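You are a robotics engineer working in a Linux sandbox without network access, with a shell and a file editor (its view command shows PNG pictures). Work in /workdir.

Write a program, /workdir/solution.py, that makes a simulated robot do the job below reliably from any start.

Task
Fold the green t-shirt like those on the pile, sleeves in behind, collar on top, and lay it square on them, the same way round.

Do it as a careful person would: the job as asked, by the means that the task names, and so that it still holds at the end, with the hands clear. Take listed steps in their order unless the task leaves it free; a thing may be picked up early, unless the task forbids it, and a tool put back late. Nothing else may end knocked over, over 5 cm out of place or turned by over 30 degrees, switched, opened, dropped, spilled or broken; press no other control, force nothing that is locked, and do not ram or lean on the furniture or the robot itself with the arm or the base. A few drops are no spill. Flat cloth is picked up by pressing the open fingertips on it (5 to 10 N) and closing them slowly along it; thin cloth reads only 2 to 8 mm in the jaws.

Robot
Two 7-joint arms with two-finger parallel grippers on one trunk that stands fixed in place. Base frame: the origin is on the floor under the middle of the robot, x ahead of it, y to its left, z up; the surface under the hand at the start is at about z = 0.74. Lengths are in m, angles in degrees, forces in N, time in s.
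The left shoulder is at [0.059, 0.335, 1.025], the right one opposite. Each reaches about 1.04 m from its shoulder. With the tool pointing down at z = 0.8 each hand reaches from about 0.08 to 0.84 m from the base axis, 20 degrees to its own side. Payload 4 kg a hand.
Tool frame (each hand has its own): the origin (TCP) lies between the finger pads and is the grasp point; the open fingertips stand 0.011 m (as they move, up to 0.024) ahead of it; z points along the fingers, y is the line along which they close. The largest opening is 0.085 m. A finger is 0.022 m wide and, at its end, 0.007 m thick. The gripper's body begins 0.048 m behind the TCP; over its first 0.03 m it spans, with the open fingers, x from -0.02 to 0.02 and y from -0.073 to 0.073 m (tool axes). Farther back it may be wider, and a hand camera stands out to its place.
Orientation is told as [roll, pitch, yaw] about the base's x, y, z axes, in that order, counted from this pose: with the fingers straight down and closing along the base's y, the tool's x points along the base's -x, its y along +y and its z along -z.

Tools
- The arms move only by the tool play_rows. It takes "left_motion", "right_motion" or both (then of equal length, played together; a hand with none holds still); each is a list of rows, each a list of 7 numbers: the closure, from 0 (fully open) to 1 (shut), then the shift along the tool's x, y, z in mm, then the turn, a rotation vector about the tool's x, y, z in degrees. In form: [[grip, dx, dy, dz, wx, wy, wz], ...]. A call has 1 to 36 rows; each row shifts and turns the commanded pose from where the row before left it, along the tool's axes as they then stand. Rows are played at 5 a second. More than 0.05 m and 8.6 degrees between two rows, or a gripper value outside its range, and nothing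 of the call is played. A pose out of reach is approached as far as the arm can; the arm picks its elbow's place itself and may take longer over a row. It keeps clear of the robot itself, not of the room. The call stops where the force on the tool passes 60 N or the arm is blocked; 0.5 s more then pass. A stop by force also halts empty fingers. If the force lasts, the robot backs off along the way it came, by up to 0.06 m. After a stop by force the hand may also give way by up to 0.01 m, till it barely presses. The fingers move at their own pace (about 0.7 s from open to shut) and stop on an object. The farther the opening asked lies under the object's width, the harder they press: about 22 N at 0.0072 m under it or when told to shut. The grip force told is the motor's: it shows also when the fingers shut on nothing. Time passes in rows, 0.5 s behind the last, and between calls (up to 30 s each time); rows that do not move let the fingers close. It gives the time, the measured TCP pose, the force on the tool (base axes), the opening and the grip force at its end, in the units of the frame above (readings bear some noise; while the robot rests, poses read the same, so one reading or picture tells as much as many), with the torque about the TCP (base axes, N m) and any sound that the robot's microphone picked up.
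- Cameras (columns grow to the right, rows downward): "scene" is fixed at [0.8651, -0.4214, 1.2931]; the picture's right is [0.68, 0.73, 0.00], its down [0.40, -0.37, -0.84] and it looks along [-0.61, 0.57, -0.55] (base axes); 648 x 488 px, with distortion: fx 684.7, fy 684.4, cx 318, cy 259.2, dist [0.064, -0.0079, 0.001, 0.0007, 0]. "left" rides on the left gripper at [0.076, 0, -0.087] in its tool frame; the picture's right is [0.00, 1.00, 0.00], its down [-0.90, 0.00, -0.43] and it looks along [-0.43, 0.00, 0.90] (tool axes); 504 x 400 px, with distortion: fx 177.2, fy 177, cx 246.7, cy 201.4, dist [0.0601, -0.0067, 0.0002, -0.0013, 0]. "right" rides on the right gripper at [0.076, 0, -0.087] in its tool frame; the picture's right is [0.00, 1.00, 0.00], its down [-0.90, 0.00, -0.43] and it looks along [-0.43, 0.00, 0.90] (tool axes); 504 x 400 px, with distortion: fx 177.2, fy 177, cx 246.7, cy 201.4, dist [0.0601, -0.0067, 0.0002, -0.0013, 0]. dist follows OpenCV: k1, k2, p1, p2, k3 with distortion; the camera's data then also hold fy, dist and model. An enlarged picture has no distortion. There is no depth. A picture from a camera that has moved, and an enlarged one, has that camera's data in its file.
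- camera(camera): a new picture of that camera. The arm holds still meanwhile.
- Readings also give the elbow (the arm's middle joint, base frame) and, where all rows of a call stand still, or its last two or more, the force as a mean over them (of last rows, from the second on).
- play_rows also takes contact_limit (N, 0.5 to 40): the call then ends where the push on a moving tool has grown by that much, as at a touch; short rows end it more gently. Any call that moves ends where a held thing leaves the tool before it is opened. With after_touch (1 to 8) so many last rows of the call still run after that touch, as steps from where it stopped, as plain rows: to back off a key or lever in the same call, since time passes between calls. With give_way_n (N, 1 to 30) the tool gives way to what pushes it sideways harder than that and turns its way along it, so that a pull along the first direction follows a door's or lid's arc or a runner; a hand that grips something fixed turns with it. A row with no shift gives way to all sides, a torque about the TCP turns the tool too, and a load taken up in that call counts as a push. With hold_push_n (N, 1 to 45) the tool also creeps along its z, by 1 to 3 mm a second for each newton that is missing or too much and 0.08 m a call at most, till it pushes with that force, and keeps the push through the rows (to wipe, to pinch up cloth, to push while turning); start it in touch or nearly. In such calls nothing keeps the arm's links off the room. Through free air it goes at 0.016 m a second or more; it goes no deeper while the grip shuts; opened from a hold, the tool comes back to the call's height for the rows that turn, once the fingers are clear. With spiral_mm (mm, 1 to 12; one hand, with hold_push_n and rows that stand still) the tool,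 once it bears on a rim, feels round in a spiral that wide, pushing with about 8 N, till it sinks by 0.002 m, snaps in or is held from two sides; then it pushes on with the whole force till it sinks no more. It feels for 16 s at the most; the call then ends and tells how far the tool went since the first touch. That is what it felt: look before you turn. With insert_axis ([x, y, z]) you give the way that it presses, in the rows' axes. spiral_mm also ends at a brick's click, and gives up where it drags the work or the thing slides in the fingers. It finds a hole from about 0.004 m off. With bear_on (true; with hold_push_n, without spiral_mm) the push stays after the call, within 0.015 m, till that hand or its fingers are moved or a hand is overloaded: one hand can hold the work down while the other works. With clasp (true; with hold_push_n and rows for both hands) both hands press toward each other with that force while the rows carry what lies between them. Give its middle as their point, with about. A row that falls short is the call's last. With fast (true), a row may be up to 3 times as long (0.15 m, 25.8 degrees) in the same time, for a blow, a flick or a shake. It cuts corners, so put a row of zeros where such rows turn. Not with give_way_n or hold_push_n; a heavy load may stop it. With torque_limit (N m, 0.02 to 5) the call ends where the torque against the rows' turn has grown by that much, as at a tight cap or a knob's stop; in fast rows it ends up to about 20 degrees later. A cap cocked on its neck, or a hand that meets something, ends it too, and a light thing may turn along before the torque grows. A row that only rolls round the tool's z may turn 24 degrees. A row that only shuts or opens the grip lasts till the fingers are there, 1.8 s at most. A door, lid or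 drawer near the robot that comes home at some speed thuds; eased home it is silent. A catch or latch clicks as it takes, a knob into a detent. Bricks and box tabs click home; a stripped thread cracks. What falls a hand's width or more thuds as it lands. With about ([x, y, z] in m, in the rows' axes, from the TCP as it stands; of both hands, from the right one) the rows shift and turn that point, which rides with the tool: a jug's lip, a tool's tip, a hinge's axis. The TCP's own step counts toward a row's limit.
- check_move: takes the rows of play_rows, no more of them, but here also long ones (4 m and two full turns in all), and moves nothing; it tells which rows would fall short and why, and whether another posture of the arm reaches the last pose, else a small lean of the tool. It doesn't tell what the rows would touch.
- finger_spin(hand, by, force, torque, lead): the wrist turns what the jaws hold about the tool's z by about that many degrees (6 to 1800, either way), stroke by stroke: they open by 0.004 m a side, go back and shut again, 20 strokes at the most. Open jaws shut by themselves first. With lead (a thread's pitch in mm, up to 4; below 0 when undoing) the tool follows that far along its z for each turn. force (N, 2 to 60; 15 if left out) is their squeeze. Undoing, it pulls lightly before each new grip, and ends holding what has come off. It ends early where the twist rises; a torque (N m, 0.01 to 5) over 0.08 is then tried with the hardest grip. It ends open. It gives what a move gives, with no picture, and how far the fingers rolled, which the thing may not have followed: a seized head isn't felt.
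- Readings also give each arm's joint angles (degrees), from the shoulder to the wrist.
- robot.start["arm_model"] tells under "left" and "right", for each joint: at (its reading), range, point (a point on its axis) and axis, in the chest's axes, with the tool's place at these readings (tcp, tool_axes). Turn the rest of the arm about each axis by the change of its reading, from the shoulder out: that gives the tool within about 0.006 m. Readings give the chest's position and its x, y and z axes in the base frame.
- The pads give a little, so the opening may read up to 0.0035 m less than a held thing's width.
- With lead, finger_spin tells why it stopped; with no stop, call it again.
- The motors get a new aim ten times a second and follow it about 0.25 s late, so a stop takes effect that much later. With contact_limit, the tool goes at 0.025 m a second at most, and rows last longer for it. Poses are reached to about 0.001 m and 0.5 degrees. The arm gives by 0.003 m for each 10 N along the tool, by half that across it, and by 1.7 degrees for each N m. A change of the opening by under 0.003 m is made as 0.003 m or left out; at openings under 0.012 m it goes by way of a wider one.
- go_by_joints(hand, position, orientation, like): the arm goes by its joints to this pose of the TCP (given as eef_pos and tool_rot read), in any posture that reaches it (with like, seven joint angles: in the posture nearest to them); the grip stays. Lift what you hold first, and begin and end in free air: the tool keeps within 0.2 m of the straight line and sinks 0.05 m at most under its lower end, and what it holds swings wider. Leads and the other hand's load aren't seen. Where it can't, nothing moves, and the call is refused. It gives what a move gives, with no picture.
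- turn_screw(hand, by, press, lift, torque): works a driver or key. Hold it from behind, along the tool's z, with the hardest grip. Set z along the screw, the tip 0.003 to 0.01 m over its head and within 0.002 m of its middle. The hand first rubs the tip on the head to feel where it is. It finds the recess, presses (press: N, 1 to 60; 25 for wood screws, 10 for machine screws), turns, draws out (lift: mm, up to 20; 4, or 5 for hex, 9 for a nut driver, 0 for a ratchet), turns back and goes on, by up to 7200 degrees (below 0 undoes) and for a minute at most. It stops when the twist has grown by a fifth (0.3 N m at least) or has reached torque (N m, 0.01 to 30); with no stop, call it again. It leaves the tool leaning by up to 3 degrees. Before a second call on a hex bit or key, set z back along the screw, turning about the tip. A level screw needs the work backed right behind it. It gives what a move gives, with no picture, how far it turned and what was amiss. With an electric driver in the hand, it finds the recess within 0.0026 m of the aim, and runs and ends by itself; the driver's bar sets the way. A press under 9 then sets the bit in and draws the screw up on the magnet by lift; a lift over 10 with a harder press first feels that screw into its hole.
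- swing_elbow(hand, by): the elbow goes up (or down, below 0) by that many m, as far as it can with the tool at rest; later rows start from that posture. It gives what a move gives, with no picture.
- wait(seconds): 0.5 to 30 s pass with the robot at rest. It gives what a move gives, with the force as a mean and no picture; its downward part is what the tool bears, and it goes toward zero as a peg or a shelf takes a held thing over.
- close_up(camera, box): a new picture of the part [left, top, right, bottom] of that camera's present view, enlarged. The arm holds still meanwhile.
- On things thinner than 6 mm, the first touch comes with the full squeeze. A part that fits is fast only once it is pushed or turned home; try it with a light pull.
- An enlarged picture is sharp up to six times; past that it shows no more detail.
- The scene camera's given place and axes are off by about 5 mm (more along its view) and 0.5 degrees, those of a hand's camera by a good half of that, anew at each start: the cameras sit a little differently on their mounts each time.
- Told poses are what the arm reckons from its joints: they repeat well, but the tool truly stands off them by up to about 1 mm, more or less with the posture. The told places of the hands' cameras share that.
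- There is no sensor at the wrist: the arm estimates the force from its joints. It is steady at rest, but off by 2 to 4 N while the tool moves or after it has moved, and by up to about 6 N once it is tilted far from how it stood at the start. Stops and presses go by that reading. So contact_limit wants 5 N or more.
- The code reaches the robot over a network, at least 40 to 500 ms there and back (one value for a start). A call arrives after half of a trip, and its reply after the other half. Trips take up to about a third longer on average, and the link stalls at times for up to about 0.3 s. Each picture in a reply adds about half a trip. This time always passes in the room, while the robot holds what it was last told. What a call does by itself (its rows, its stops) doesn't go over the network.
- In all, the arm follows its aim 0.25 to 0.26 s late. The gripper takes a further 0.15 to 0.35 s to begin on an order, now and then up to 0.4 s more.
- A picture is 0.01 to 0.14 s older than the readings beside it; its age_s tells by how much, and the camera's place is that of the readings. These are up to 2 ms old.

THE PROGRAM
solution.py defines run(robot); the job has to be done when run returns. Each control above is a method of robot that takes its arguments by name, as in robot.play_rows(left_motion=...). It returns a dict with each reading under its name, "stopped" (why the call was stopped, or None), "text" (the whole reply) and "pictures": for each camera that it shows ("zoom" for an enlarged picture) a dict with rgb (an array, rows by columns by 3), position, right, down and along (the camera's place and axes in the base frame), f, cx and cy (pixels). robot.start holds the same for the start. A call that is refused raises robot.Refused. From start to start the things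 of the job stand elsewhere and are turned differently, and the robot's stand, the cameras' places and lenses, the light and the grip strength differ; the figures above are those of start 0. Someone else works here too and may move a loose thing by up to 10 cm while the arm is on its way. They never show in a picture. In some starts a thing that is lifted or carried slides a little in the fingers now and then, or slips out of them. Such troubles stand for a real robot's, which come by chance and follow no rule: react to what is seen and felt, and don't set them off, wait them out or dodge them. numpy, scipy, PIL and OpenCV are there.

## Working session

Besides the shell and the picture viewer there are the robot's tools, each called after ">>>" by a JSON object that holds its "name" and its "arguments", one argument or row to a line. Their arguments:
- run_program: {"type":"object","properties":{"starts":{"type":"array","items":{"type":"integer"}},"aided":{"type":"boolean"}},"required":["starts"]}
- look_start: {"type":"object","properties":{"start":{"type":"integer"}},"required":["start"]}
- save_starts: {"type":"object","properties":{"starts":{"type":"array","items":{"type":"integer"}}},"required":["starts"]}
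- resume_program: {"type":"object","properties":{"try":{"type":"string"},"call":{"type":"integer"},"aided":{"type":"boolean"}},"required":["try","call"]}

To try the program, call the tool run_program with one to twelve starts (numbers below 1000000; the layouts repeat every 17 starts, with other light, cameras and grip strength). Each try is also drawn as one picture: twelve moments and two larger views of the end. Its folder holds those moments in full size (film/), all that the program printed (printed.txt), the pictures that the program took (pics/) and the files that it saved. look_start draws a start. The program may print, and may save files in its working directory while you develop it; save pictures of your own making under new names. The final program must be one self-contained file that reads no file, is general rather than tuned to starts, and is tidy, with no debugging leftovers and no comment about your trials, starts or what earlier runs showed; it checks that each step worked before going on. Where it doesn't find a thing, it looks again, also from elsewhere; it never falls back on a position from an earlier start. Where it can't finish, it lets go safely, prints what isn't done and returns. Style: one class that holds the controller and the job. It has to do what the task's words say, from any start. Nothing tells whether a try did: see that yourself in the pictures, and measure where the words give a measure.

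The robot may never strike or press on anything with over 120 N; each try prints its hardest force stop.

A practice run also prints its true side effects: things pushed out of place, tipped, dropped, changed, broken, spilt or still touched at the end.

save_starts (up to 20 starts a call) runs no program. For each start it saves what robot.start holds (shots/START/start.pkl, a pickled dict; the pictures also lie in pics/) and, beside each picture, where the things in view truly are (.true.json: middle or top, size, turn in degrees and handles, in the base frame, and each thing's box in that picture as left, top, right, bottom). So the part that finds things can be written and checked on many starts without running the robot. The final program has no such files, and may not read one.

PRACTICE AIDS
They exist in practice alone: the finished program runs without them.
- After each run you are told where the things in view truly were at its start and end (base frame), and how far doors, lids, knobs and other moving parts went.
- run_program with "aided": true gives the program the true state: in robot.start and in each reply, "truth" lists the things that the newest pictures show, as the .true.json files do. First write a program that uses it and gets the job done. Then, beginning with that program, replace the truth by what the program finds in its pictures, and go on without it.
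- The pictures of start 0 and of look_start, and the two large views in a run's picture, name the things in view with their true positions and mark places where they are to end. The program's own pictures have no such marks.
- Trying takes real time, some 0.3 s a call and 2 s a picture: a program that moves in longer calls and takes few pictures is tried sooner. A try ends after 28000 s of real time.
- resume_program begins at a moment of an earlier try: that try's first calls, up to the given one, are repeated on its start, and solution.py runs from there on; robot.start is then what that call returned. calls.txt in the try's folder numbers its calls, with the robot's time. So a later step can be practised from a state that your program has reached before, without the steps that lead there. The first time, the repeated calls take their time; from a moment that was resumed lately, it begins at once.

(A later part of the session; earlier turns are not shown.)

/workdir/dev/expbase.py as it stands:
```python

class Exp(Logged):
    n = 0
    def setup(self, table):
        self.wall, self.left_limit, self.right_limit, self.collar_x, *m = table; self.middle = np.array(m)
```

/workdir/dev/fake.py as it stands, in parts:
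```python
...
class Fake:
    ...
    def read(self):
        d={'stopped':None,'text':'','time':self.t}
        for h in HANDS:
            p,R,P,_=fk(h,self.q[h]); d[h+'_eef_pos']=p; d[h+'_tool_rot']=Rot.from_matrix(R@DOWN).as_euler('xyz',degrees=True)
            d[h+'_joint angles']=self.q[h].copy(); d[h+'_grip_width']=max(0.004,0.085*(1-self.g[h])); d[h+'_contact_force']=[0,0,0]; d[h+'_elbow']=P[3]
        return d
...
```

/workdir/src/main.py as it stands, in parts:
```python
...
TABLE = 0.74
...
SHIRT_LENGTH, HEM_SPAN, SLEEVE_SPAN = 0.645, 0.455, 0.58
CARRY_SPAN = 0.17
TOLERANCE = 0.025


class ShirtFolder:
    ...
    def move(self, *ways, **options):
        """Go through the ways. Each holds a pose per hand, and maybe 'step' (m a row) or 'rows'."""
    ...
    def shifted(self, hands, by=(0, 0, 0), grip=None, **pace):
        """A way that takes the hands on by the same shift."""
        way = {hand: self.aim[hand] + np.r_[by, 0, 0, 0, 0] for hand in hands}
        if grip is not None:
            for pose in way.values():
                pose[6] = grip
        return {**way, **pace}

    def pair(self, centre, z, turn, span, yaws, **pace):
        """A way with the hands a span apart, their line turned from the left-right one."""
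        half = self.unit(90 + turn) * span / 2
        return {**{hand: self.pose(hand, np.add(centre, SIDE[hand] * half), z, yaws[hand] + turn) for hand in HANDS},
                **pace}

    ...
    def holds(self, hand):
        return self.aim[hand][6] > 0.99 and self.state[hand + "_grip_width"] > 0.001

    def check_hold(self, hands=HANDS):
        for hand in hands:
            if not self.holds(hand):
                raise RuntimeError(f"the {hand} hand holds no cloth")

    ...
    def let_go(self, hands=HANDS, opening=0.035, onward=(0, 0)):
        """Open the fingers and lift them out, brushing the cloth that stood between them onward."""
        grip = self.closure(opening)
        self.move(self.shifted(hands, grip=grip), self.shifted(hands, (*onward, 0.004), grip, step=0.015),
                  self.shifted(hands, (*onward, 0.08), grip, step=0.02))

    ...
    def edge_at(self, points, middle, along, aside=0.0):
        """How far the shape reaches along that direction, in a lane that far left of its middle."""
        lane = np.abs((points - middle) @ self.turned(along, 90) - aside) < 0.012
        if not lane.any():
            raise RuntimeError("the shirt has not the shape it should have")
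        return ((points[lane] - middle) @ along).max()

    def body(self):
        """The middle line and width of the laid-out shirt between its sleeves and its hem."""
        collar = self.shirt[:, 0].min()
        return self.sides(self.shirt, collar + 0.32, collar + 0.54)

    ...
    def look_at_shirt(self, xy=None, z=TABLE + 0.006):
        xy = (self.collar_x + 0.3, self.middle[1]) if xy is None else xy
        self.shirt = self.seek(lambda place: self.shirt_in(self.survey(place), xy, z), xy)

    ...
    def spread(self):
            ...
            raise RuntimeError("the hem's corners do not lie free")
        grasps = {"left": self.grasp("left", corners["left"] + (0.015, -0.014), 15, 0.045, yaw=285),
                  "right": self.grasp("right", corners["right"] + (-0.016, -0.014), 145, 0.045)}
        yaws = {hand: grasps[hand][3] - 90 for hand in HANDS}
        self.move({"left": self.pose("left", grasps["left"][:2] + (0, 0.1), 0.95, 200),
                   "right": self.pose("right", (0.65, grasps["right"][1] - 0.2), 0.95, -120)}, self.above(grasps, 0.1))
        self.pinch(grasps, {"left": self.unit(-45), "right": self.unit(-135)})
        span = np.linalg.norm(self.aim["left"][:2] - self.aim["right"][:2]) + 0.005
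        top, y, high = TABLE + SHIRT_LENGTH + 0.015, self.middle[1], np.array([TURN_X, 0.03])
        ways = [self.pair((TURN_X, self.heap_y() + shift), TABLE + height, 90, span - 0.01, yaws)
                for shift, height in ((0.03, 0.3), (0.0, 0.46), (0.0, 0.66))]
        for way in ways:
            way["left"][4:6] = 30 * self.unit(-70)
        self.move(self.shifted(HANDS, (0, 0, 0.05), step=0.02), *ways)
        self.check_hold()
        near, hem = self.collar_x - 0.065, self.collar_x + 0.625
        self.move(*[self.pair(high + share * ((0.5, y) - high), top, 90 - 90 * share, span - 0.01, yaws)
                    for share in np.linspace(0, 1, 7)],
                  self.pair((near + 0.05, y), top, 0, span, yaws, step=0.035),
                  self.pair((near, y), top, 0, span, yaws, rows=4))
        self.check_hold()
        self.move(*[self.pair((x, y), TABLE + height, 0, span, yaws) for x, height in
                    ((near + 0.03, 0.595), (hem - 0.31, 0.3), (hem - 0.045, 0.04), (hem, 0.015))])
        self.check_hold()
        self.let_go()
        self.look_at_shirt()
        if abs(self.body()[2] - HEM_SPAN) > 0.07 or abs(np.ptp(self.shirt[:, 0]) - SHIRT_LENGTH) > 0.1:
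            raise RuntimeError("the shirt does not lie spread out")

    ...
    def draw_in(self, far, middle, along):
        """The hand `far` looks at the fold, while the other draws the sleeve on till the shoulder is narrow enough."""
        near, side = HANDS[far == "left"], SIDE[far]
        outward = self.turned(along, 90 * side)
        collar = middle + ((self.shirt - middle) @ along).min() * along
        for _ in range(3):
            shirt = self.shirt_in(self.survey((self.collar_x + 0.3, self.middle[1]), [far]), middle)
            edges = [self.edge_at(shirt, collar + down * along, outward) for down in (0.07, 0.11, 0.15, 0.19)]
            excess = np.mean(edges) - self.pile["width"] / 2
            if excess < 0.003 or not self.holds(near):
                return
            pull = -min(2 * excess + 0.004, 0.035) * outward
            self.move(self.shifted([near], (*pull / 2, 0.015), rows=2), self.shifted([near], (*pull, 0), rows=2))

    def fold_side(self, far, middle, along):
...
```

```bash
cd /workdir && ls && ls dev && cat dev/log.py && cat dev/mkexp.sh && cat dev/elib.py && cat dev/final.py
```

```text
dev
pics
runs
shots
solution.py
src
start0
base.py
dry.py
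e1.py
e10.py
e11.py
e12.py
e13.py
e2.py
e20.py
e21.py
e3.py
e30.py
e31.py
e4.py
e40.py
e41.py
e5.py
e6.py
e7.py
e8.py
e9.py
elib.py
ends.py
ex.py
expbase.py
fake.py
final.py
flap.py
fz.py
half.py
hang.py
heapc.py
hemc.py
kdry.py
kin.py
log.py
mk.py
mkexp.sh
mont.py
multi.py
one.py
pinches.py
place.py
prof.py
profs.py
res_stack.py
skew.py
sl2.py
sleeves.pkl
sleeves.py
smooth.py
snaps.py
snapt.py
stages.py
table.py
tops.py
view.py
walls.py
walls2.py
zoom.py
zoom2.py
zsl.py


import pickle, time, traceback, os
T0 = time.time()
LOG = open("log.txt", "w", buffering=1)
def say(*a):
    print(*a, file=LOG)
def short(v):
    if isinstance(v, dict): return {k: short(x) for k, x in v.items()}
    if isinstance(v, (np.ndarray, list, tuple)) and np.size(v) < 12: return np.round(np.asarray(v, float), 3).tolist()
    if isinstance(v, (float, np.floating)): return round(float(v), 3)
    return v if not isinstance(v, np.ndarray) else v.shape

class Logged(ShirtFolder):
    tag = "v0"
    def move(self, *ways, **options):
        import sys
        who = sys._getframe(1).f_code.co_name
        try:
            return super().move(*ways, **options)
        finally:
            s = self.state
            say("%s t=%.1f real=%.0f" % (who, s["time"], time.time() - T0), (s["stopped"] or "")[:150], [l[:200] for l in s["text"].split("\n") if "reach" in l or "sound" in l or "clear" in l] or "")
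            for h in HANDS:
                m = self.measured(h)
                say("    ", h[0].upper(), np.round(m[:3], 3), np.round(m[3:6]).astype(int), "F", s[h + "_contact_force"], "w%.4f" % s[h + "_grip_width"], np.round(s[h + "_joint angles"]).astype(int))
            if who in ("quarter_turn", "spread") and self.holds("left") and self.holds("right"): self.snap(who)
            if who in ("stack", "lift_by_fold") and s["left_grip_width"] < 0.02:
                self.robot.camera(camera="scene")
            if who == "let_go" and self.tag in ("v5", "v6", "v7"):
                for h in [h for h in HANDS if h in ways[0]]: pickle.dump({"pic": self.robot.camera(camera=h)["pictures"][h]}, open("rel%s_%s.pkl" % (self.tag[1:], h), "wb"))
    n = 0
    def snap(self, label="", keep=False):
        self.n += 1
        r = self.robot.camera(camera="scene")
        tr = r.get("truth") or []
        t = {t["name"]: t for t in (tr["things"] if isinstance(tr, dict) else tr)}.get("green t-shirt")
        if t:
            a = self.aim["left"][:2] - self.aim["right"][:2]; a /= np.linalg.norm(a); n = np.array([a[1], -a[0]])
            c = (self.aim["left"][:2] + self.aim["right"][:2]) / 2; nk = np.array(t["neck"])
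            f = lambda p, s: "f%+4d v%4d z%4d" % (1000 * (p[:2] - nk[:2]) @ n, 1000 * s * (p[:2] - nk[:2]) @ a, 1000 * (p[2] - TABLE))
            say("snap %2d %-8s" % (self.n, label), "L", f(np.array(t["own_corners"][3]), 1), "| R", f(np.array(t["own_corners"][2]), -1), "| neck f%+4d l%+4d z%4d x%4d" % (1000 * (nk[:2] - c) @ n, 1000 * (nk[:2] - c) @ a, 1000 * (nk[2] - TABLE), 1000 * nk[0]))
        if keep:
            im = np.ascontiguousarray(np.asarray(r["pictures"]["scene"]["rgb"])[..., ::-1])
            cv2.putText(im, "%d %s" % (self.n, label), (5, 25), 0, 0.9, (0, 0, 255), 2)
            cv2.imwrite("snap%02d.png" % self.n, im)
    def picture(self, hand):
        r = self.robot.camera(camera=hand)
        name = "%s_%s.pkl" % (self.tag, hand)
        if os.path.exists(name):
            os.rename(name, next(n for n in ("%s%s_%s.pkl" % (self.tag, c, hand) for c in "abcdefghijklmnop") if not os.path.exists(n)))
        pickle.dump({"pic": r["pictures"][hand], "truth": r.get("truth")}, open(name, "wb"))
        tr = r.get("truth") or []
        t = {t["name"]: t for t in (tr["things"] if isinstance(tr, dict) else tr)}.get("green t-shirt")
        if t and hand == "left": say("  view", self.tag, "own", t["own_corners"], "neck", t["neck"], "mid", t["centre"], "top", t["top_z"])
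        return r["pictures"][hand]
    def edge_at(self, points, middle, along, aside=0.0):
        import sys
        r = super().edge_at(points, middle, along, aside)
        f = sys._getframe(1)
        if "draw_in" in (f.f_code.co_name, f.f_back.f_code.co_name): say("  == edge %+d" % (1000 * (r - self.pile["width"] / 2)))
        return r
    def withdraw(self):
        say(traceback.format_exc()); self.robot.camera(camera="scene")
        super().withdraw()
    def fold_side(self, far, *a):
        self.tag = "v5" if far == "left" else "v6"
        return super().fold_side(far, *a)
    def measure_pile(self):
        if self.tag == "v3": self.tag = "p0"
        super().measure_pile(); say("  == measure_pile", short(self.pile))
    def look_at_table(self, xy):
        super().look_at_table(xy); say("  == table", short([self.wall, self.left_limit, self.right_limit, self.collar_x, *self.middle]))
def wrap(name, tag=None, show=False):
    base = getattr(Logged, name)
    def f(self, *a, **k):
        if tag: self.tag = tag
        r = base(self, *a, **k)
        if show: say("  ==", name, short(r) if not isinstance(r, tuple) else [short(x) for x in r])
        return r
    setattr(Logged, name, f)
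for name, tag in (("find_things", "v1"), ("quarter_turn", "v3"), ("spread", "v4"), ("fold_hem", "v7"), ("stack", "v9"), ("check_stack", "v10")): wrap(name, tag)
for name in ("outline", "hem_corners", "body"): wrap(name, show=True)
def run(robot):
    Logged(robot).work()
#!/bin/bash
# mkexp.sh RUN exp.py
cd /workdir; (cat src/main.py dev/log.py dev/expbase.py dev/elib.py; echo "TABLE_ = $(grep -h '== table' runs/$1/log.txt | tail -1 | sed 's/.*table//')"; cat dev/$2) > solution.py; python3 -c "import ast;ast.parse(open('solution.py').read())"
def shot(k, label, hand="right", other="left"):
    k.n += 1
    r = k.robot.camera(camera=hand)
    im = np.asarray(r["pictures"][hand]["rgb"])[130:330, 130:397, ::-1].astype("f4")
    im = np.ascontiguousarray(np.clip((im / np.percentile(im, 97)) ** .7 * 255, 0, 255).astype("u1"))
    im = cv2.resize(im, None, fx=2, fy=2, interpolation=cv2.INTER_CUBIC)
    cv2.putText(im, "%d %s" % (k.n, label), (5, 25), 0, 0.9, (0, 0, 255), 2)
    cv2.imwrite("snap%02d.png" % k.n, im)
    tr = r.get("truth") or []
    t = {t["name"]: t for t in (tr["things"] if isinstance(tr, dict) else tr)}.get("green t-shirt")

def start(robot):
    k = Exp(robot); k.setup(TABLE_); k.tag = "x"
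    if "right_eef_pos" not in k.state: k.state = robot.wait(seconds=0.5)
    return k
def corner(k, hand="right"):
    tr = k.robot.camera(camera=hand).get("truth") or []
    t = {t["name"]: t for t in (tr["things"] if isinstance(tr, dict) else tr)}.get("green t-shirt")
    return np.array(t["own_corners"][3])
def stuck(k, label, h=("right",)):
    a = corner(k); k.move(k.shifted(h, (0.0, 0.01, 0.045))); b = corner(k); shot(k, label)
    print("   ", label, "moved", np.round(b - a, 3))
    if b[2] - a[2] < 0.015: return False
    k.move(k.shifted(h, (0, -0.01, -0.045))); return True
def spun(k, d, h="right"): return {h: k.aim[h] + np.r_[0, 0, 0, d, 0, 0]}
def by(k, d, h="right", **p): return {h: k.aim[h] + np.array(d, float), **p}
def side(k, label, cam="left", hand="right", half=45):
    k.n += 1
    p = k.robot.camera(camera=cam)["pictures"][cam]
    d = k.measured(hand)[:3] + (0, 0, 0.005) - p["position"]; z = d @ p["along"]
    u, v = p["f"] * (d @ p["right"]) / z + p["cx"], p["f"] * (d @ p["down"]) / z + p["cy"]
    H, W = p["rgb"].shape[:2]; u, v = np.clip(u, half * 4 / 3 + 1, W - half * 4 / 3 - 1), np.clip(v, half + 1, H - half - 1)
    im = np.asarray(k.robot.close_up(camera=cam, box=[int(u - half * 4 / 3), int(v - half), int(u + half * 4 / 3), int(v + half)])["pictures"]["zoom"]["rgb"])[..., ::-1].astype("f4")
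    im = np.ascontiguousarray(np.clip((im / np.percentile(im, 97)) ** .6 * 255, 0, 255).astype("u1"))
    cv2.putText(im, "%d %s" % (k.n, label), (5, 25), 0, 0.9, (0, 0, 255), 2)
    cv2.imwrite("snap%02d.png" % k.n, im)
"""final.py RUN [RUN..]: last picture over the pile, with the bare pile's outline (white) from the picture before."""
import sys; sys.path[:0]=['/workdir/dev','/workdir/src']
from view import *
import glob, json, os, re
def pics(run):
    out=[]
    for f in sorted(glob.glob(f'{run}/pics/*_left.json')):
        j=json.load(open(f)); j=j.get('camera',j)
        p={k:(np.array(v,float) if isinstance(v,list) else v) for k,v in j.items()}; p['rgb']=cv2.imread(f[:-4]+'png')[...,::-1]; p['name']=os.path.basename(f)
        out.append(p)
    return out
def mask(im):
    im=cv2.GaussianBlur(im.astype('f4'),(0,0),1.5); w=np.percentile(im.reshape(-1,3),93,axis=0); b,g,r=np.moveaxis(im/w,2,0)
    m=((g-r>0.09*(g+r+0.25))&(g>b)).astype('u1'); c,_=cv2.findContours(m,cv2.RETR_EXTERNAL,cv2.CHAIN_APPROX_NONE)
    return max(c,key=cv2.contourArea)
if __name__=='__main__':
    runs=[r for a in sys.argv[1:] for r in sorted(glob.glob(f'/workdir/runs/{a}*'))]
    ims=[]; res=0.0011
    for r in runs:
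        P=[p for p in pics(r) if 'dist' in p]; last=P[-1]; c=last['position'][:2]+(-0.031,0)
        if not glob.glob(r+'/v9_left.pkl') and glob.glob(r+'/log.txt') and 'Traceback' in open(r+'/log.txt').read(): continue
        prev=[p for p in P[:-1] if np.linalg.norm(p['position']-last['position'])<0.05]
        if not prev: print(r,'no pile picture'); continue
        kw=dict(xr=(c[0]-0.23,c[0]+0.23),yr=(c[1]-0.2,c[1]+0.2),res=res,grid=False)
        a=ortho(prev[-1],0.774,**kw); b=ortho(last,0.795,**kw); ca,cb=mask(a),mask(b)
        b=np.clip((b/np.percentile(b,95))**0.7*240,0,255).astype('u1')
        cv2.drawContours(b,[ca],0,(255,255,255),1)
        (x,y),(w,h),t=cv2.minAreaRect(ca)
        if t>45: t-=90
        if t<-45: t+=90
        R=np.array([[np.cos(np.radians(t)),np.sin(np.radians(t))],[-np.sin(np.radians(t)),np.cos(np.radians(t))]])
        A=(ca[:,0]-(x,y))@R.T*res*1000; B=(cb[:,0]-(x,y))@R.T*res*1000
        d=[A[:,0].min()-B[:,0].min(),B[:,0].max()-A[:,0].max(),A[:,1].min()-B[:,1].min(),B[:,1].max()-A[:,1].max()]
        txt='L%+d R%+d far%+d near%+d'%tuple(d); txt2='%dx%d (%dx%d)'%(*np.ptp(B,axis=0),*np.ptp(A,axis=0))
        name=os.path.basename(r); print(name,txt,txt2)
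        for i,s in enumerate((name+' '+txt2,txt)): cv2.putText(b,s,(3,14+i*395),0,.45,(0,0,255),1,cv2.LINE_AA)
        ims.append(b[:415,:360])
    cols=4 if len(ims)>6 or len(ims)==4 else min(3,len(ims))
    if len(ims)>8: cols=(len(ims)+1)//2; ims=[cv2.resize(i,None,fx=260/360*6/cols if cols>4 else 1,fy=260/360*6/cols,interpolation=cv2.INTER_AREA) for i in ims]
    while len(ims)%cols: ims.append(ims[0]*0)
    cv2.imwrite('/workdir/pics/f.png',np.vstack([np.hstack(ims[k:k+cols]) for k in range(0,len(ims),cols)]))
```

```bash
cd /workdir && sed -n 283,520p src/main.py
```

```text
                            for z in (centre[2] + 0.01, TABLE + 0.04)])
        with suppress(RuntimeError, self.robot.Refused):
            self.let_go()

    # ------------------------------------------------------------------ eyes

    def picture(self, hand):
        return self.robot.camera(camera=hand)["pictures"][hand]

    @staticmethod
    def top_view(pictures, z):
        """The plane at height z seen from above, in colours relative to the table's white.
        Each cell comes from the nearest camera that sees it past the fingers; unseen ones are 0."""
        view = np.zeros(GRID_X.shape + (3,), np.float32)
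        nearest = np.full(GRID_X.shape, np.inf)
        for picture in pictures:
            rgb = cv2.GaussianBlur(np.asarray(picture["rgb"], np.float32), (0, 0), 0.8)
            brightness = rgb.sum(axis=2)
            rgb /= np.median(rgb[brightness >= np.percentile(brightness, 85)], axis=0)
            rays = np.dstack([GRID_X, GRID_Y, np.full_like(GRID_X, z)]) - picture["position"]
            depth = np.maximum(rays @ picture["along"], 1e-3)
            x, y = rays @ picture["right"] / depth, rays @ picture["down"] / depth
            k1, k2, p1, p2, k3 = picture.get("dist", np.zeros(5))
            r2 = np.minimum(x * x + y * y, 4.0)
            scale = 1 + k1 * r2 + k2 * r2 ** 2 + k3 * r2 ** 3
            across = picture["f"] * (x * scale + 2 * p1 * x * y + p2 * (r2 + 2 * x * x))
            down = picture.get("fy", picture["f"]) * (y * scale + p1 * (r2 + 2 * y * y) + 2 * p2 * x * y)
            column, row = across + picture["cx"], down + picture["cy"]
            seen = (column > 1) & (column < rgb.shape[1] - 2) & (row > 1) & (row < rgb.shape[0] - 2)
            seen &= (r2 < 3.6) & (down < 0.6 * np.abs(across))
            distance = np.where(seen, np.linalg.norm(rays[..., :2], axis=2), np.inf)
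            better = distance < nearest
            view[better] = cv2.remap(rgb, column.astype(np.float32), row.astype(np.float32), cv2.INTER_LINEAR)[better]
            nearest[better] = distance[better]
        return view

    @staticmethod
    def green(view):
        red, green, blue = np.moveaxis(view, 2, 0)
        mask = (green - red > 0.09 * (green + red + 0.25)) & (green > blue) & (green > 0.12)
        return cv2.morphologyEx(mask.astype(np.uint8), cv2.MORPH_OPEN, np.ones((3, 3), np.uint8))

    def garments(self, view):
        """The filled masks of the green things in view."""
        mask = cv2.morphologyEx(self.green(view), cv2.MORPH_CLOSE, np.ones((3, 3), np.uint8))
        contours, _ = cv2.findContours(mask, cv2.RETR_EXTERNAL, cv2.CHAIN_APPROX_NONE)
        return [cv2.drawContours(np.zeros_like(mask), [contour], 0, 1, -1) > 0
                for contour in contours if cv2.contourArea(contour) * CELL ** 2 > 0.008]

    def garment_at(self, view, xy):
        """The mask of the green thing that lies most about that place."""
        near = np.hypot(GRID_X - xy[0], GRID_Y - xy[1]) < 0.2
        found = [mask for mask in self.garments(view) if (mask & near).any()]
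        if not found:
            raise LookupError("no shirt is in sight")
        return max(found, key=lambda mask: (mask & near).sum())

    @staticmethod
    def points(mask):
        return np.column_stack([GRID_X[mask], GRID_Y[mask]])

    @staticmethod
    def corner(points, direction):
        """The tip of the shape in that direction."""
        reach = points @ (np.asarray(direction) / np.linalg.norm(direction))
        return points[reach > reach.max() - 0.002].mean(axis=0)

    def sides(self, points, first, last):
        """A long shape's middle line (a point on it, its direction) and width between two values of x."""
        xs = np.arange(first, last, 0.01)
        slices = [points[np.abs(points[:, 0] - x) < CELL, 1] for x in xs]
        if len(xs) < 3 or min(map(len, slices)) == 0:
            raise RuntimeError("the shirt has not the shape it should have")
        left, right = np.array([[ys.max(), ys.min()] for ys in slices]).T
        slope, offset = np.polyfit(xs, (left + right) / 2, 1)
        along = self.unit(self.bearing((1, slope)))
        return np.array([xs.mean(), offset + slope * xs.mean()]), along, np.median(left - right) * along[0] + CELL

    def edge_at(self, points, middle, along, aside=0.0):
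        """How far the shape reaches along that direction, in a lane that far left of its middle."""
        lane = np.abs((points - middle) @ self.turned(along, 90) - aside) < 0.012
        if not lane.any():
            raise RuntimeError("the shirt has not the shape it should have")
        return ((points[lane] - middle) @ along).max()

    def body(self):
        """The middle line and width of the laid-out shirt between its sleeves and its hem."""
        collar = self.shirt[:, 0].min()
        return self.sides(self.shirt, collar + 0.32, collar + 0.54)

    def sleeve_tip(self, outward, along):
        return self.corner(self.shirt[self.shirt[:, 0] < self.shirt[:, 0].min() + 0.25], outward - 0.45 * along)

    def outline(self, points):
        """A folded shirt's centre, direction, length and width."""
        middle, along, width = self.sides(points, points[:, 0].min() + 0.04, points[:, 0].max() - 0.07)
        reach = (points - middle) @ along
        near, far = np.percentile(reach, 0.5) - CELL, reach.max()
        return {"centre": middle + (near + far) / 2 * along, "along": along, "length": far - near, "width": width}

    def print_centre(self, view, mask):
        """The middle of the light print on a shirt."""
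        inside = cv2.erode(mask.astype(np.uint8), np.ones((15, 15), np.uint8)) > 0
        light = inside & (view[..., 0] > 0.2 + np.median(view[mask, 0]))
        if light.sum() * CELL ** 2 < 0.0005:
            raise LookupError("no printed front shows on top of the pile")
        return self.points(light).mean(axis=0)

    def survey(self, xy, hands=HANDS):
        """Pictures from the hands, each high up to its own side of that place."""
        self.move({hand: self.pose(hand, (xy[0], xy[1] + 0.2 * SIDE[hand]), LOOK_HEIGHT, 90 * SIDE[hand], grip=1.0)
                   for hand in hands})
        for hand in hands:
            self.set_elbow(hand)
        return [self.picture(hand) for hand in hands]

    def picture_over(self, xy):
        self.move({"left": self.pose("left", (xy[0] - 0.045, xy[1]), LOOK_HEIGHT, 180, grip=1.0)})
        return self.picture("left")

    @staticmethod
    def seek(look, xy):
        """What that look finds about xy. Where it finds nothing, it is repeated from elsewhere."""
        for shift in ((0, 0), (0.06, -0.04)):
            with suppress(LookupError):
                return look(np.add(xy, shift))
        return look(np.add(xy, (-0.04, -0.08)))

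    def shirt_in(self, pictures, xy, z=TABLE + 0.006):
        view = self.top_view(pictures, z)
        view[GRID_Y > self.left_limit - 0.008] = 0
        return self.points(self.garment_at(view, xy))

    def look_at_shirt(self, xy=None, z=TABLE + 0.006):
        xy = (self.collar_x + 0.3, self.middle[1]) if xy is None else xy
        self.shirt = self.seek(lambda place: self.shirt_in(self.survey(place), xy, z), xy)

    def look_at_table(self, xy):
        """Find the shirt, the pile, the table's edges and the free room between the pile and other things."""
        pictures = self.survey(xy)
        centre = self.points(self.garment_at(self.top_view(pictures, TABLE), xy)).mean(axis=0)
        view = self.top_view(pictures + [self.picture_over(centre + (0, 0.3))], TABLE + 0.006)
        found = sorted(self.garments(view), key=np.count_nonzero)[-2:]
        if len(found) < 2:
            raise LookupError("the shirt and the pile are not both in sight")
        shirt, pile = sorted(found, key=lambda mask: GRID_Y[mask].mean())
        self.shirt, self.pile = self.points(shirt), {"centre": self.points(pile).mean(axis=0)}
        centre, xs = self.shirt.mean(axis=0), GRID_X[:, 0]

        lane = np.abs(GRID_Y[0] - centre[1]) < 0.15
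        bare = (view.min(axis=2) > 0.55) & (view.min(axis=2) > 0.8 * view.max(axis=2))
        edge = xs[((bare | shirt)[:, lane].mean(axis=1) < 0.5) & (xs < centre[0])].max(initial=xs[0])
        light = np.median(view[:, lane].mean(axis=2), axis=1)
        self.wall = xs[3:-3][np.argmax((light[:-6] - light[6:]) * (xs[3:-3] > self.shirt[:, 0].max()))]
        self.collar_x = max(edge, 0.265)

        covered = cv2.dilate(shirt.astype(np.uint8), np.ones((9, 9), np.uint8)) > 0
        clutter = (~bare & ~covered & view.any(axis=2)).astype(np.uint8)
        clutter = cv2.morphologyEx(clutter, cv2.MORPH_OPEN, np.ones((7, 7), np.uint8)) > 0
        beside = (GRID_X > self.collar_x + 0.06) & (GRID_X < self.collar_x + 0.25) & (GRID_Y < centre[1])
        left = self.left_limit = np.percentile(GRID_Y[pile], 0.5)
        right = self.right_limit = GRID_Y[clutter & beside].max(initial=left - SLEEVE_SPAN - 0.1)
        self.middle = np.array([max(edge + 0.26, 0.53),
                                min((left + right) / 2 - 0.015, left - SLEEVE_SPAN / 2 - 0.045)])

    def look_at_pile(self, xy):
        """Measure the pile's outline, and its height from how its print shifts between two places of the camera."""
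        pictures, marks = [], []
        for aside in (-0.12, 0.0):
            pictures.append(self.picture_over(xy + (0, aside)))
            view = self.top_view(pictures[-1:], TABLE)
            mask = self.garment_at(view, xy + (0, 0.05))
            xy = self.points(mask).mean(axis=0)
            marks.append(self.print_centre(view, mask))
        base = np.subtract(pictures[1]["position"], pictures[0]["position"])[:2]
        shift = (marks[0] - marks[1]) @ base / (base @ base)
        height = (pictures[1]["position"][2] - TABLE) * shift / (1 + shift)
        mask = self.garment_at(self.top_view(pictures[-1:], TABLE + 0.85 * height), xy)
        self.pile = {**self.outline(self.points(mask)), "top": TABLE + height}

    def find_things(self):
        self.seek(self.look_at_table, (0.52, 0.0))

    def measure_pile(self):
        self.seek(self.look_at_pile, self.pile["centre"])

    # ------------------------------------------------------------------ turning and spreading

    def hem_corners(self, shirt):
        return np.array([self.corner(shirt, (1, SIDE[hand])) for hand in HANDS])

    def reach_for_hem(self, yaws):
        """Bring the hands over the shirt's far corners. Gives the grasps once a look finds them still there."""
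        for _ in range(3):
            corners = self.hem_corners(self.shirt)
            turn = self.bearing(corners[0] - corners[1]) - 90
            grasps = {hand: self.grasp(hand, corner - self.turned((0.014, 0.02 * SIDE[hand]), turn), turn, 0.045,
                                       yaw=yaws[hand]) for hand, corner in zip(HANDS, corners)}
            self.move({hand: self.pose(hand, pose, TABLE + 0.2, pose[3], grip=1.0) for hand, pose in grasps.items()})
            with suppress(LookupError):
                seen = self.shirt_in([self.picture(hand) for hand in HANDS], self.shirt.mean(axis=0))
                if np.abs(self.hem_corners(seen) - corners).max() < 0.03:
                    return grasps
            self.find_things()
        raise RuntimeError("the shirt's hem is not where it was seen")

    def heap_y(self):
        """Where the hanging shirt is let down between its two quarter turns."""
        return max(-0.135, self.right_limit + 0.15)

    def quarter_turn(self):
        """Hang the shirt from its hem corners and set it down with the hem toward the left."""
        yaws = {"left": 270, "right": -90}
        grasps = self.reach_for_hem(yaws)
        self.move(self.above(grasps, 0.12, rows=3))
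        self.pinch(grasps, {hand: -self.unit(45 * SIDE[hand]) for hand in HANDS})
        first = (self.aim["left"][1] + self.aim["right"][1]) / 2
        x, y = self.middle[0], self.heap_y()
        top, span = TABLE + SHIRT_LENGTH + 0.01, HEM_SPAN - 0.02
        self.move(self.shifted(HANDS, (0, 0, 0.05), step=0.02), self.pair((TURN_X, first), 1.08, 0, span - 0.01, yaws),
                  *[self.pair((TURN_X, first + share * (y + 0.15 - first)), top, -90 * share, span, yaws)
                    for share in np.linspace(0, 1, 7)])
        self.check_hold()
        ways = [self.pair((x, y + shift), TABLE + height, -90, span, yaws)
                for shift, height in ((0.13, 0.6), (0.0, 0.46), (0.02, 0.2), (0.2, 0.025), (0.23, 0.012))]
        for way in ways[-2:]:
            way["right"][4:6] = 15 * self.unit(55)
        self.move(*ways)
        self.let_go()
        self.look_at_shirt((x, y + 0.12))

    def spread(self):
        """Take the hem corners with the other hands, turn on, and lay the shirt out with its collar near."""
        corners = {hand: self.corner(self.shirt, (-0.7 * SIDE[hand], 1)) for hand in HANDS}
        if abs(np.linalg.norm(corners["left"] - corners["right"]) - HEM_SPAN) > 0.1:
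            raise RuntimeError("the hem's corners do not lie free")
        grasps = {"left": self.grasp("left", corners["left"] + (0.015, -0.014), 15, 0.045, yaw=285),
                  "right": self.grasp("right", corners["right"] + (-0.016, -0.014), 145, 0.045)}
```

```bash
cd /workdir && cat dev/kdry.py dev/skew.py dev/profs.py dev/expbase.py; ls runs | tail -40; cat dev/e41.py
```

```text
import sys; sys.path[:0]=['/workdir/src','/workdir/dev']
import json, glob
import main; from main import *
from fake import Fake
class K(ShirtFolder):
    next=None
    def picture(self,hand): return None
    def shirt_in(self,*a): return self.next
    def look_at_pile(self,xy): self.picture_over(xy-(0,.12)); self.picture_over(xy)
    def move(self,*w,**o):
        try: super().move(*w)
        except RuntimeError as e: self.robot.stat[self.robot.stage]['err']=9
        if VERBOSE: print(self.robot.stage,*[(np.round(self.measured(h)[:3],3).tolist(),np.round(self.state[h+'_joint angles']).astype(int).tolist()) for h in HANDS])
def rect(x0,x1,y0,y1): return ShirtFolder.points((GRID_X>x0)&(GRID_X<x1)&(GRID_Y>y0)&(GRID_Y<y1))
def one(s):
    th={}
    for f in glob.glob(f'/workdir/shots/{s}/pics/*.true.json'):
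        for t in json.load(open(f))['things']: th[t['name']]=t
    gx,gy=th['small martini glass']['centre'][:2]; edge=gx-0.362; yp=gy+0.821
    B,A=[np.array(c[:2]) for c in th['green t-shirt']['own_corners'][:2]]
    r=Fake(s); k=K(r)
    k.survey((0.52,0)); k.picture_over(np.array(th['green t-shirt']['centre'][:2])+(0,0.3))
    k.right_limit,k.left_limit=yp-0.785,yp-0.135; k.collar_x=c=max(edge,0.265); m=yp-0.475; k.middle=np.array([max(edge+0.26,0.53),m]); k.wall=edge+.731
    k.pile={"centre":np.array([edge+0.218,yp]),"along":np.array([1.,0]),"length":.353,"width":.275,"top":.779}
    r.stage='quarter'; k.shirt=k.next=np.array([A+(0.01,0),B+(0.02,0)]); k.quarter_turn(); k.measure_pile(); x,y=k.middle[0],k.heap_y()+.12
    body=rect(c+.02,c+.635,m-.237,m+.237); sh=np.vstack([body,rect(c+.12,c+.22,m-.3,m+.3)])
    r.stage='spread'; k.shirt=rect(x-.23,x+.23,y-.1,y+.125); k.next=sh; k.spread()
    r.stage='smooth'; k.shirt=np.vstack([rect(c+.12,c+.635,m-.237,m+.237),rect(c+.02,c+.2,m-.15,m+.15),rect(c+.17,c+.22,m-.28,m+.28)]); k.smooth_sleeves()
    for h in HANDS:
        r.stage='side '+h; k.fold_flap(h,SUB(h),np.array([c+.45,m]),np.array([1.,0])); k.look_at_shirt()
    r.stage='hem'; k.shirt=rect(c+.015,c+.64,m-.14,m+.14); k.next=rect(c+.02,c+.37,m-.137,m+.137); k.fold_hem()
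    r.stage='stack'; k.stack(); k.measure_pile()
    for st in r.stat.values(): st['wall']=yp+0.175-st.pop('ymax'); st['board']=st.pop('ymin')-(yp-0.9)
    if TRACE:
        for t in [t for t in r.trace if t[0]==TRACE][::4]: print(*t[1:])
    return r.stat,r.t
SUB=lambda h:HANDS
if 'far' in sys.argv: sys.argv.remove('far'); SUB=lambda h:[h]
if 'near' in sys.argv: sys.argv.remove('near'); SUB=lambda h:[HANDS[h=='left']]
TRACE=None
if sys.argv[-1][0]=='@': TRACE=sys.argv.pop()[1:].replace('_',' ')
VERBOSE=False
if __name__=='__main__':
    starts=[int(a) for a in sys.argv[1:]] or [7,12,2,16,0,9,6]
    from multiprocessing import Pool
    res=Pool(2).map(one,starts)
    for stage in ([TRACE] if TRACE else res[0][0]):
        out=[]
        for key,f in (('err',max),('clear',min),('cam',min),('q4',max),('q6lo',min),('q6hi',max),('q7',max),('q3',max),('wall',min),('low',min)):
            v,s=f((r[0][stage][key],s) for r,s in zip(res,starts)); out.append('%s %s(%d)'%(key,('%.0f' if key[0]=='q' else '%.3f')%v,s))
        print('%-10s'%stage,*out)
    print('time',[round(r[1]) for r in res])
import sys; sys.path[:0]=['/workdir/src','/workdir/dev']
from profs import *
def lin(p,m,al,lanes):
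    e=[k.edge_at(p,m,al,a) for a in lanes]; s,o=np.polyfit(lanes,e,1); return -np.degrees(np.arctan(s)),o
A=[]
for r in [r for a in sys.argv[1:] for r in sorted(glob.glob(f'/workdir/runs/{a}*'))]:
    if not os.path.exists(r+'/v10_left.pkl'): continue
    L=open(r+'/log.txt').read().split('\n')
    pile=[ast.literal_eval(l.split('measure_pile')[1].strip()) for l in L if '== measure_pile' in l][-2]
    pc,pa=np.array(pile['centre']),np.array(pile['along'])
    p,_=shape(r,'v7',TABLE+.015); o=k.outline(p); m,al=o['centre'],o['along']
    fold,far=lin(p,m,al,np.linspace(-.1,.1,11))
    ac=k.turned(al,90); u=(p-m)@al; v=(p-m)@ac
    mid=lambda x:(v[abs(u-x)<.01].max()+v[abs(u-x)<.01].min())/2
    tips=[k.corner(p[(v*s>0.03)&(v*s<.11)],-al) for s in (1,-1)]; tm=(np.mean(tips,0)-m); ta=k.bearing(tips[0]-tips[1])-90-k.bearing(al)
    pic=pickle.load(open(r+'/v10_left.pkl','rb'))['pic']; view=k.top_view([pic],pile['top']+.025); mask=k.garment_at(view,pc)
    inside = cv2.erode(mask.astype(np.uint8), np.ones((15, 15), np.uint8)) > 0
    light = k.points(inside & (view[..., 0] > 0.2 + np.median(view[mask, 0])))
    q=np.column_stack([(light-pc)@pa,(light-pc)@k.turned(pa,90)]); u0=q[:,0].max()
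    bowl=q[q[:,0]>u0-.05]; text=q[q[:,0]<u0-.092]
    tang=-np.degrees(np.arctan(np.polyfit(text[:,1],text[:,0],1)[0])); tc=(text[:,1].max()+text[:,1].min())/2
    f=k.points(k.garment_at(k.top_view([pic],pile['top']+.012),pc)); nang,near=lin(f,pc,-pa,np.linspace(-.1,.1,11))
    fu=(f-pc)@pa; fv=(f-pc)@k.turned(pa,90); sh=(fu>.05)&(fu<.13)
    row=[pc[0]*1000,pc[1]*1000,k.bearing(al)*10,fold*10,ta*10,mid(.12)*1000,mid(-.1)*1000,tm@ac*1000,o['length']*1000, tang*10,nang*10,bowl[:,1].mean()*1000,tc*1000,bowl[:,0].mean()*1000,fv[sh].max()*1000,fv[sh].min()*1000,fu.max()*1000,fu.min()*1000,np.ptp(fu)*1000]; A.append(row)
    F='pile%4d%4d | al%+4d fold%+4d tips%+4d mid%+3d%+3d neck%+4d len%4d | text%+4d near%+4d bowl%+4d txt%+4d bx%3d sh%4d%5d far%4d near%5d len%4d'
    print('%-8s'%r.split('/')[-1].replace('start',''),F%tuple(row))
A=np.array(A); print('mean    ',F%tuple(A.mean(0))); print('sd      ',F%tuple(A.std(0))); np.save('/tmp/skew.npy',A)
import sys; sys.path[:0]=['/workdir/src','/workdir/dev']
import glob,pickle,os,ast,re
from main import *
k=ShirtFolder.__new__(ShirtFolder)
def shape(r,tag,z=TABLE+.006):
    ds=[pickle.load(open(f'{r}/{tag}_{h}.pkl','rb')) for h in HANDS]
    k.left_limit=ast.literal_eval([l for l in open(r+'/log.txt') if '== table' in l][-1].split('table')[1].strip())[1]
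    tr=ds[0]['truth'] or []; tr=tr['things'] if isinstance(tr,dict) else tr
    t=next((t for t in tr if t['name']=='green t-shirt'),None)
    p=[d['pic'] for d in ds]; c=(p[0]['position'][:2]+np.array(p[1]['position'][:2]))/2
    return k.shirt_in(p,c,z),t
US=(0.05,0.1,0.15,0.2,0.3,0.4,0.5,0.58)
def prof(pts,m,al,out,us=US):
    u=(pts-m)@al; u-=u.min(); v=(pts-m)@out
    return np.array([v[np.abs(u-x)<.01].max(initial=-9) for x in us])
f=lambda a:' '.join('%+3d'%x for x in np.clip(1000*a,-99,99))
if __name__=='__main__':
  A=[]
  for r in [r for a in sys.argv[1:] for r in sorted(glob.glob(f'/workdir/runs/{a}*'))]:
    if not os.path.exists(r+'/v6_right.pkl'): continue
    k.shirt,t=shape(r,'v4'); m,al,w=k.body(); ac=k.turned(al,90); nk=(np.array(t['neck'][:2])-m)@ac if t else 0
    b,_=shape(r,'v5'); c,t6=shape(r,'v6')
    L5=prof(b,m,al,ac)-.1375; L=prof(c,m,al,ac)-.1375; R=prof(c,m,al,-ac)-.1375; n6=(np.array(t6['neck'][:2])-m)@ac if t6 else 0
    print(r[-11:].replace('start',''),'rot%+2.0f neck%+3d%+3d'%(k.bearing(al),1000*nk,1000*n6),'L',f(L),'R',f(R),'W',f(L+R)[:19]); A.append(np.r_[L5,L,R,L+R])
  A=np.array(A)
  for n,i in (('L5',0),('L',8),('R',16),('W',24)): print(n,'mean',f(A[:,i:i+8].mean(0)),'sd',f(A[:,i:i+8].std(0)))

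class Exp(Logged):
    n = 0
    def setup(self, table):
        self.wall, self.left_limit, self.right_limit, self.collar_x, *m = table; self.middle = np.array(m)
028_start96
028_start97
028_start98
028_start99
029_start98
030_start98
031_start98
032_start98
033_start98
034_start98
035_start35
036_start75
037_start106
037_start107
037_start108
037_start109
037_start110
037_start111
037_start112
037_start113
037_start114
037_start115
037_start116
037_start117
038_start116
039_start118
039_start119
039_start120
039_start121
039_start125
039_start126
039_start127
039_start129
039_start131
039_start132
039_start133
039_start134
040_start132
041_start132
042_start132
def run(robot):
    k = start(robot); h = ["left"]
    k.move({"right": k.pose("right", (0.45, -0.33), 0.86, -90, (0, 45))})
    def look(t):
        side(k, t, "right", "left", 45); shot(k, t, "left")
    look("snag")
    k.move(k.shifted(h, grip=k.closure(0.04))); look("40")
    k.move(k.shifted(h, (0, -0.03, -0.03))); look("slack")
    k.move(k.shifted(h, (0, 0, 0.04))); look("up")
```

```bash
cd /workdir && cp src/main.py src/main_039.py && python3 - <<'E'
import re
s=open('src/main.py').read()
old=s[s.index("        near, hem = self.collar_x - 0.065"):s.index("        self.check_hold()\n        self.let_go()\n        self.look_at_shirt()\n        if abs(self.body()[2]")]
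new='''        near, hem = self.collar_x - 0.065, self.collar_x + 0.625
        turning = [self.pair(high + share * ((0.5, y) - high), top, 90 - 90 * share, span - 0.01, yaws)
                   for share in np.linspace(0, 1, 7)]
        turning += [self.pair((near + 0.05, y), top, 0, span, yaws, step=0.035),
                    self.pair((near, y), top, 0, span, yaws, rows=4)]
        laying = [self.pair((x, y), TABLE + height, 0, span, yaws) for x, height in
                  ((near + 0.03, 0.595), (hem - 0.31, 0.3), (hem - 0.045, 0.04), (hem, 0.015))]
        for way in turning + laying:
            way["left"][2 if way["left"][2] > TABLE + 0.1 else 0] -= DEEPER_HOLD
        self.move(*turning)
        self.check_hold()
        self.move(*laying)
'''
s=s.replace(old,new)
s=s.replace("top, y, high = TABLE + SHIRT_LENGTH + 0.015,","top, y, high = TABLE + SHIRT_LENGTH + 0.021,")
s=s.replace("CARRY_SPAN = 0.17\n","CARRY_SPAN = 0.17\nDEEPER_HOLD = 0.022\n")
old=s[s.index("            edges = [self.edge_at(shirt, collar + down"):s.index("            self.move(self.shifted([near], (*pull / 2")]
new='''            edges = [self.edge_at(shirt, collar + down * along, outward) for down in (0.07, 0.11, 0.15, 0.19)]
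            top, low = np.reshape(edges, (2, 2)).mean(axis=1) - self.pile["width"] / 2
            excess = max((top + low) / 2, top - 0.004)
            if excess < 0.003 or not self.holds(near):
                return
            pull = -np.clip(top + low + 0.004, 0, 0.035) * outward + np.clip(1.5 * (top - low), 0, 0.03) * along
'''
s=s.replace(old,new)
open('src/main.py','w').write(s)
E
diff src/main_039.py src/main.py; python3 dev/kdry.py 7 12 2 16; cat runs/039_start133/calls.txt | head -100; grep -n "draw_in\|== edge" runs/039_start1{33,34,29}/log.txt runs/037_start116/log.txt
```

```text
26a27
> DEEPER_HOLD = 0.022
526c527
<         top, y, high = TABLE + SHIRT_LENGTH + 0.015, self.middle[1], np.array([TURN_X, 0.03])
---
>         top, y, high = TABLE + SHIRT_LENGTH + 0.021, self.middle[1], np.array([TURN_X, 0.03])
534,537c535,543
<         self.move(*[self.pair(high + share * ((0.5, y) - high), top, 90 - 90 * share, span - 0.01, yaws)
<                     for share in np.linspace(0, 1, 7)],
<                   self.pair((near + 0.05, y), top, 0, span, yaws, step=0.035),
<                   self.pair((near, y), top, 0, span, yaws, rows=4))
---
>         turning = [self.pair(high + share * ((0.5, y) - high), top, 90 - 90 * share, span - 0.01, yaws)
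>                    for share in np.linspace(0, 1, 7)]
>         turning += [self.pair((near + 0.05, y), top, 0, span, yaws, step=0.035),
>                     self.pair((near, y), top, 0, span, yaws, rows=4)]
>         laying = [self.pair((x, y), TABLE + height, 0, span, yaws) for x, height in
>                   ((near + 0.03, 0.595), (hem - 0.31, 0.3), (hem - 0.045, 0.04), (hem, 0.015))]
>         for way in turning + laying:
>             way["left"][2 if way["left"][2] > TABLE + 0.1 else 0] -= DEEPER_HOLD
>         self.move(*turning)
539,540c545
<         self.move(*[self.pair((x, y), TABLE + height, 0, span, yaws) for x, height in
<                     ((near + 0.03, 0.595), (hem - 0.31, 0.3), (hem - 0.045, 0.04), (hem, 0.015))])
---
>         self.move(*laying)
622c627,628
<             excess = np.mean(edges) - self.pile["width"] / 2
---
>             top, low = np.reshape(edges, (2, 2)).mean(axis=1) - self.pile["width"] / 2
>             excess = max((top + low) / 2, top - 0.004)
625c631
<             pull = -min(2 * excess + 0.004, 0.035) * outward
---
>             pull = -np.clip(top + low + 0.004, 0, 0.035) * outward + np.clip(1.5 * (top - low), 0, 0.03) * along
start      err 0.000(16) clear 0.330(16) cam 0.243(7) q4 89(2) q6lo 74(2) q6hi 102(7) q7 156(12) q3 74(7) wall 0.166(7) low 0.371(2)
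quarter    err 0.000(7) clear 0.198(12) cam 0.200(7) q4 119(2) q6lo 12(2) q6hi 103(7) q7 113(7) q3 48(7) wall 0.166(7) low 0.092(7)
spread     err 0.000(12) clear 0.187(7) cam 0.252(16) q4 128(16) q6lo 19(16) q6hi 105(16) q7 158(16) q3 35(16) wall 0.081(2) low 0.117(16)
smooth     err 0.000(16) clear 0.408(16) cam 0.253(16) q4 128(16) q6lo 20(16) q6hi 100(7) q7 134(2) q3 20(2) wall 0.166(2) low 0.120(7)
side left  err 0.000(12) clear 0.183(7) cam 0.237(16) q4 124(2) q6lo 15(16) q6hi 117(16) q7 130(16) q3 98(16) wall 0.166(2) low 0.130(12)
side right err 0.000(12) clear 0.179(2) cam 0.238(16) q4 120(16) q6lo 9(2) q6hi 117(2) q7 135(2) q3 97(2) wall 0.166(2) low 0.129(7)
hem        err 0.000(16) clear 0.291(12) cam 0.144(12) q4 120(16) q6lo 13(2) q6hi 100(7) q7 127(2) q3 46(12) wall 0.157(7) low 0.144(7)
stack      err 0.000(2) clear 0.177(16) cam 0.105(16) q4 138(2) q6lo -8(2) q6hi 101(12) q7 141(16) q3 74(12) wall 0.061(2) low 0.127(16)
time [228, 234, 230, 234]
1 7.9 s play_rows
2 9.8 s go_by_joints
3 9.9 s camera
4 10.0 s camera
5 13.2 s play_rows
6 13.3 s camera
7 16.8 s play_rows
8 16.9 s camera
9 16.9 s camera
10 18.4 s play_rows
11 19.8 s play_rows
12 32.0 s play_rows
13 40.1 s play_rows
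14 40.1 s camera
15 45.1 s play_rows
16 45.2 s camera
17 47.0 s play_rows
18 50.2 s play_rows
19 53.4 s go_by_joints
20 53.5 s camera
21 53.5 s camera
22 56.8 s play_rows
23 56.8 s camera
24 58.1 s play_rows
25 58.2 s camera
26 62.8 s play_rows
27 64.2 s play_rows
28 72.2 s play_rows
29 77.8 s play_rows
30 77.8 s camera
31 85.9 s play_rows
32 85.9 s camera
33 91.5 s play_rows
34 91.6 s camera
35 93.8 s play_rows
36 97.8 s play_rows
37 97.8 s camera
38 97.9 s camera
39 101.1 s play_rows
40 103.0 s play_rows
41 104.4 s play_rows
42 106.4 s play_rows
43 106.6 s camera
44 106.7 s camera
45 110.1 s play_rows
46 117.1 s go_by_joints
47 120.0 s go_by_joints
48 121.9 s play_rows
49 123.3 s play_rows
50 125.6 s play_rows
51 129.8 s play_rows
52 131.6 s play_rows
53 131.6 s camera
54 134.0 s play_rows
55 136.8 s play_rows
56 140.6 s go_by_joints
57 140.7 s camera
58 142.3 s play_rows
59 143.1 s play_rows
60 143.2 s camera
61 145.1 s play_rows
62 145.2 s camera
63 147.7 s play_rows
64 152.3 s play_rows
65 156.1 s go_by_joints
66 156.1 s camera
67 156.2 s camera
68 159.7 s play_rows
69 165.3 s go_by_joints
70 168.3 s go_by_joints
71 170.4 s play_rows
72 172.4 s play_rows
73 174.2 s play_rows
74 178.5 s play_rows
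75 180.8 s play_rows
76 180.8 s camera
77 183.0 s play_rows
78 186.2 s play_rows
79 190.2 s go_by_joints
80 190.2 s camera
81 191.8 s play_rows
82 192.6 s play_rows
83 192.6 s camera
84 194.1 s play_rows
85 194.9 s play_rows
86 195.0 s camera
87 197.1 s play_rows
88 197.1 s camera
89 198.4 s play_rows
90 202.3 s play_rows
91 205.8 s go_by_joints
92 205.9 s camera
93 206.0 s camera
94 209.1 s play_rows
95 211.3 s play_rows
96 213.8 s play_rows
97 219.4 s play_rows
98 221.7 s play_rows
99 221.8 s camera
100 221.9 s camera
runs/039_start133/log.txt:120:  == edge +10
runs/039_start133/log.txt:121:  == edge +4
runs/039_start133/log.txt:122:  == edge +12
runs/039_start133/log.txt:123:  == edge +13
runs/039_start133/log.txt:124:draw_in t=142.3 real=1239  
runs/039_start133/log.txt:131:  == edge -1
runs/039_start133/log.txt:132:  == edge -3
runs/039_start133/log.txt:133:  == edge -4
runs/039_start133/log.txt:134:  == edge -2
runs/039_start133/log.txt:169:  == edge +23
runs/039_start133/log.txt:170:  == edge +10
runs/039_start133/log.txt:171:  == edge -3
runs/039_start133/log.txt:172:  == edge -4
runs/039_start133/log.txt:173:draw_in t=191.8 real=1554  
runs/039_start133/log.txt:179:  == edge +17
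runs/039_start133/log.txt:180:  == edge +4
runs/039_start133/log.txt:181:  == edge -3
runs/039_start133/log.txt:182:  == edge -5
runs/039_start133/log.txt:183:draw_in t=194.1 real=1582  
runs/039_start133/log.txt:189:  == edge +12
runs/039_start133/log.txt:190:  == edge -5
runs/039_start133/log.txt:191:  == edge -3
runs/039_start133/log.txt:192:  == edge -5
runs/039_start134/log.txt:106:  == edge -6
runs/039_start134/log.txt:107:  == edge -8
runs/039_start134/log.txt:108:  == edge +15
runs/039_start134/log.txt:109:  == edge +6
runs/039_start134/log.txt:144:  == edge +27
runs/039_start134/log.txt:145:  == edge +30
runs/039_start134/log.txt:146:  == edge +14
runs/039_start134/log.txt:147:  == edge -2
runs/039_start134/log.txt:148:draw_in t=189.2 real=1512  
runs/039_start134/log.txt:154:  == edge +16
runs/039_start134/log.txt:155:  == edge +3
runs/039_start134/log.txt:156:  == edge -12
runs/039_start134/log.txt:157:  == edge -13
runs/039_start129/log.txt:142:  == edge -2
runs/039_start129/log.txt:143:  == edge -1
runs/039_start129/log.txt:144:  == edge +16
runs/039_start129/log.txt:145:  == edge +37
runs/039_start129/log.txt:146:draw_in t=178.4 real=1431  
runs/039_start129/log.txt:153:  == edge -8
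runs/039_start129/log.txt:154:  == edge -7
runs/039_start129/log.txt:155:  == edge +0
runs/039_start129/log.txt:156:  == edge +17
runs/039_start129/log.txt:191:  == edge +4
runs/039_start129/log.txt:192:  == edge -12
runs/039_start129/log.txt:193:  == edge -15
runs/039_start129/log.txt:194:  == edge -15
runs/037_start116/log.txt:106:  == edge +24
runs/037_start116/log.txt:107:  == edge +46
runs/037_start116/log.txt:108:  == edge +42
runs/037_start116/log.txt:109:  == edge +26
runs/037_start116/log.txt:110:draw_in t=137.5 real=1147  
runs/037_start116/log.txt:116:  == edge +22
runs/037_start116/log.txt:117:  == edge +36
runs/037_start116/log.txt:118:  == edge +30
runs/037_start116/log.txt:119:  == edge +24
runs/037_start116/log.txt:120:draw_in t=140.1 real=1175  
runs/037_start116/log.txt:126:  == edge +16
runs/037_start116/log.txt:127:  == edge +20
runs/037_start116/log.txt:128:  == edge +12
runs/037_start116/log.txt:129:  == edge +9
runs/037_start116/log.txt:130:draw_in t=142.7 real=1202  
runs/037_start116/log.txt:166:  == edge +25
runs/037_start116/log.txt:167:  == edge +20
runs/037_start116/log.txt:168:  == edge +2
runs/037_start116/log.txt:169:  == edge +0
runs/037_start116/log.txt:170:draw_in t=192.9 real=1533  
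runs/037_start116/log.txt:176:  == edge +21
runs/037_start116/log.txt:177:  == edge +16
runs/037_start116/log.txt:178:  == edge +0
runs/037_start116/log.txt:179:  == edge +0
runs/037_start116/log.txt:180:draw_in t=195.4 real=1564  
runs/037_start116/log.txt:186:  == edge +9
runs/037_start116/log.txt:187:  == edge +6
runs/037_start116/log.txt:188:  == edge -1
runs/037_start116/log.txt:189:  == edge -2
runs/037_start116/log.txt:190:draw_in t=198.0 real=1599  
```

```bash
cd /workdir && cat src/main.py dev/log.py > solution.py && python3 -c "import ast;ast.parse(open('solution.py').read())"
```

```text
(no output)
```

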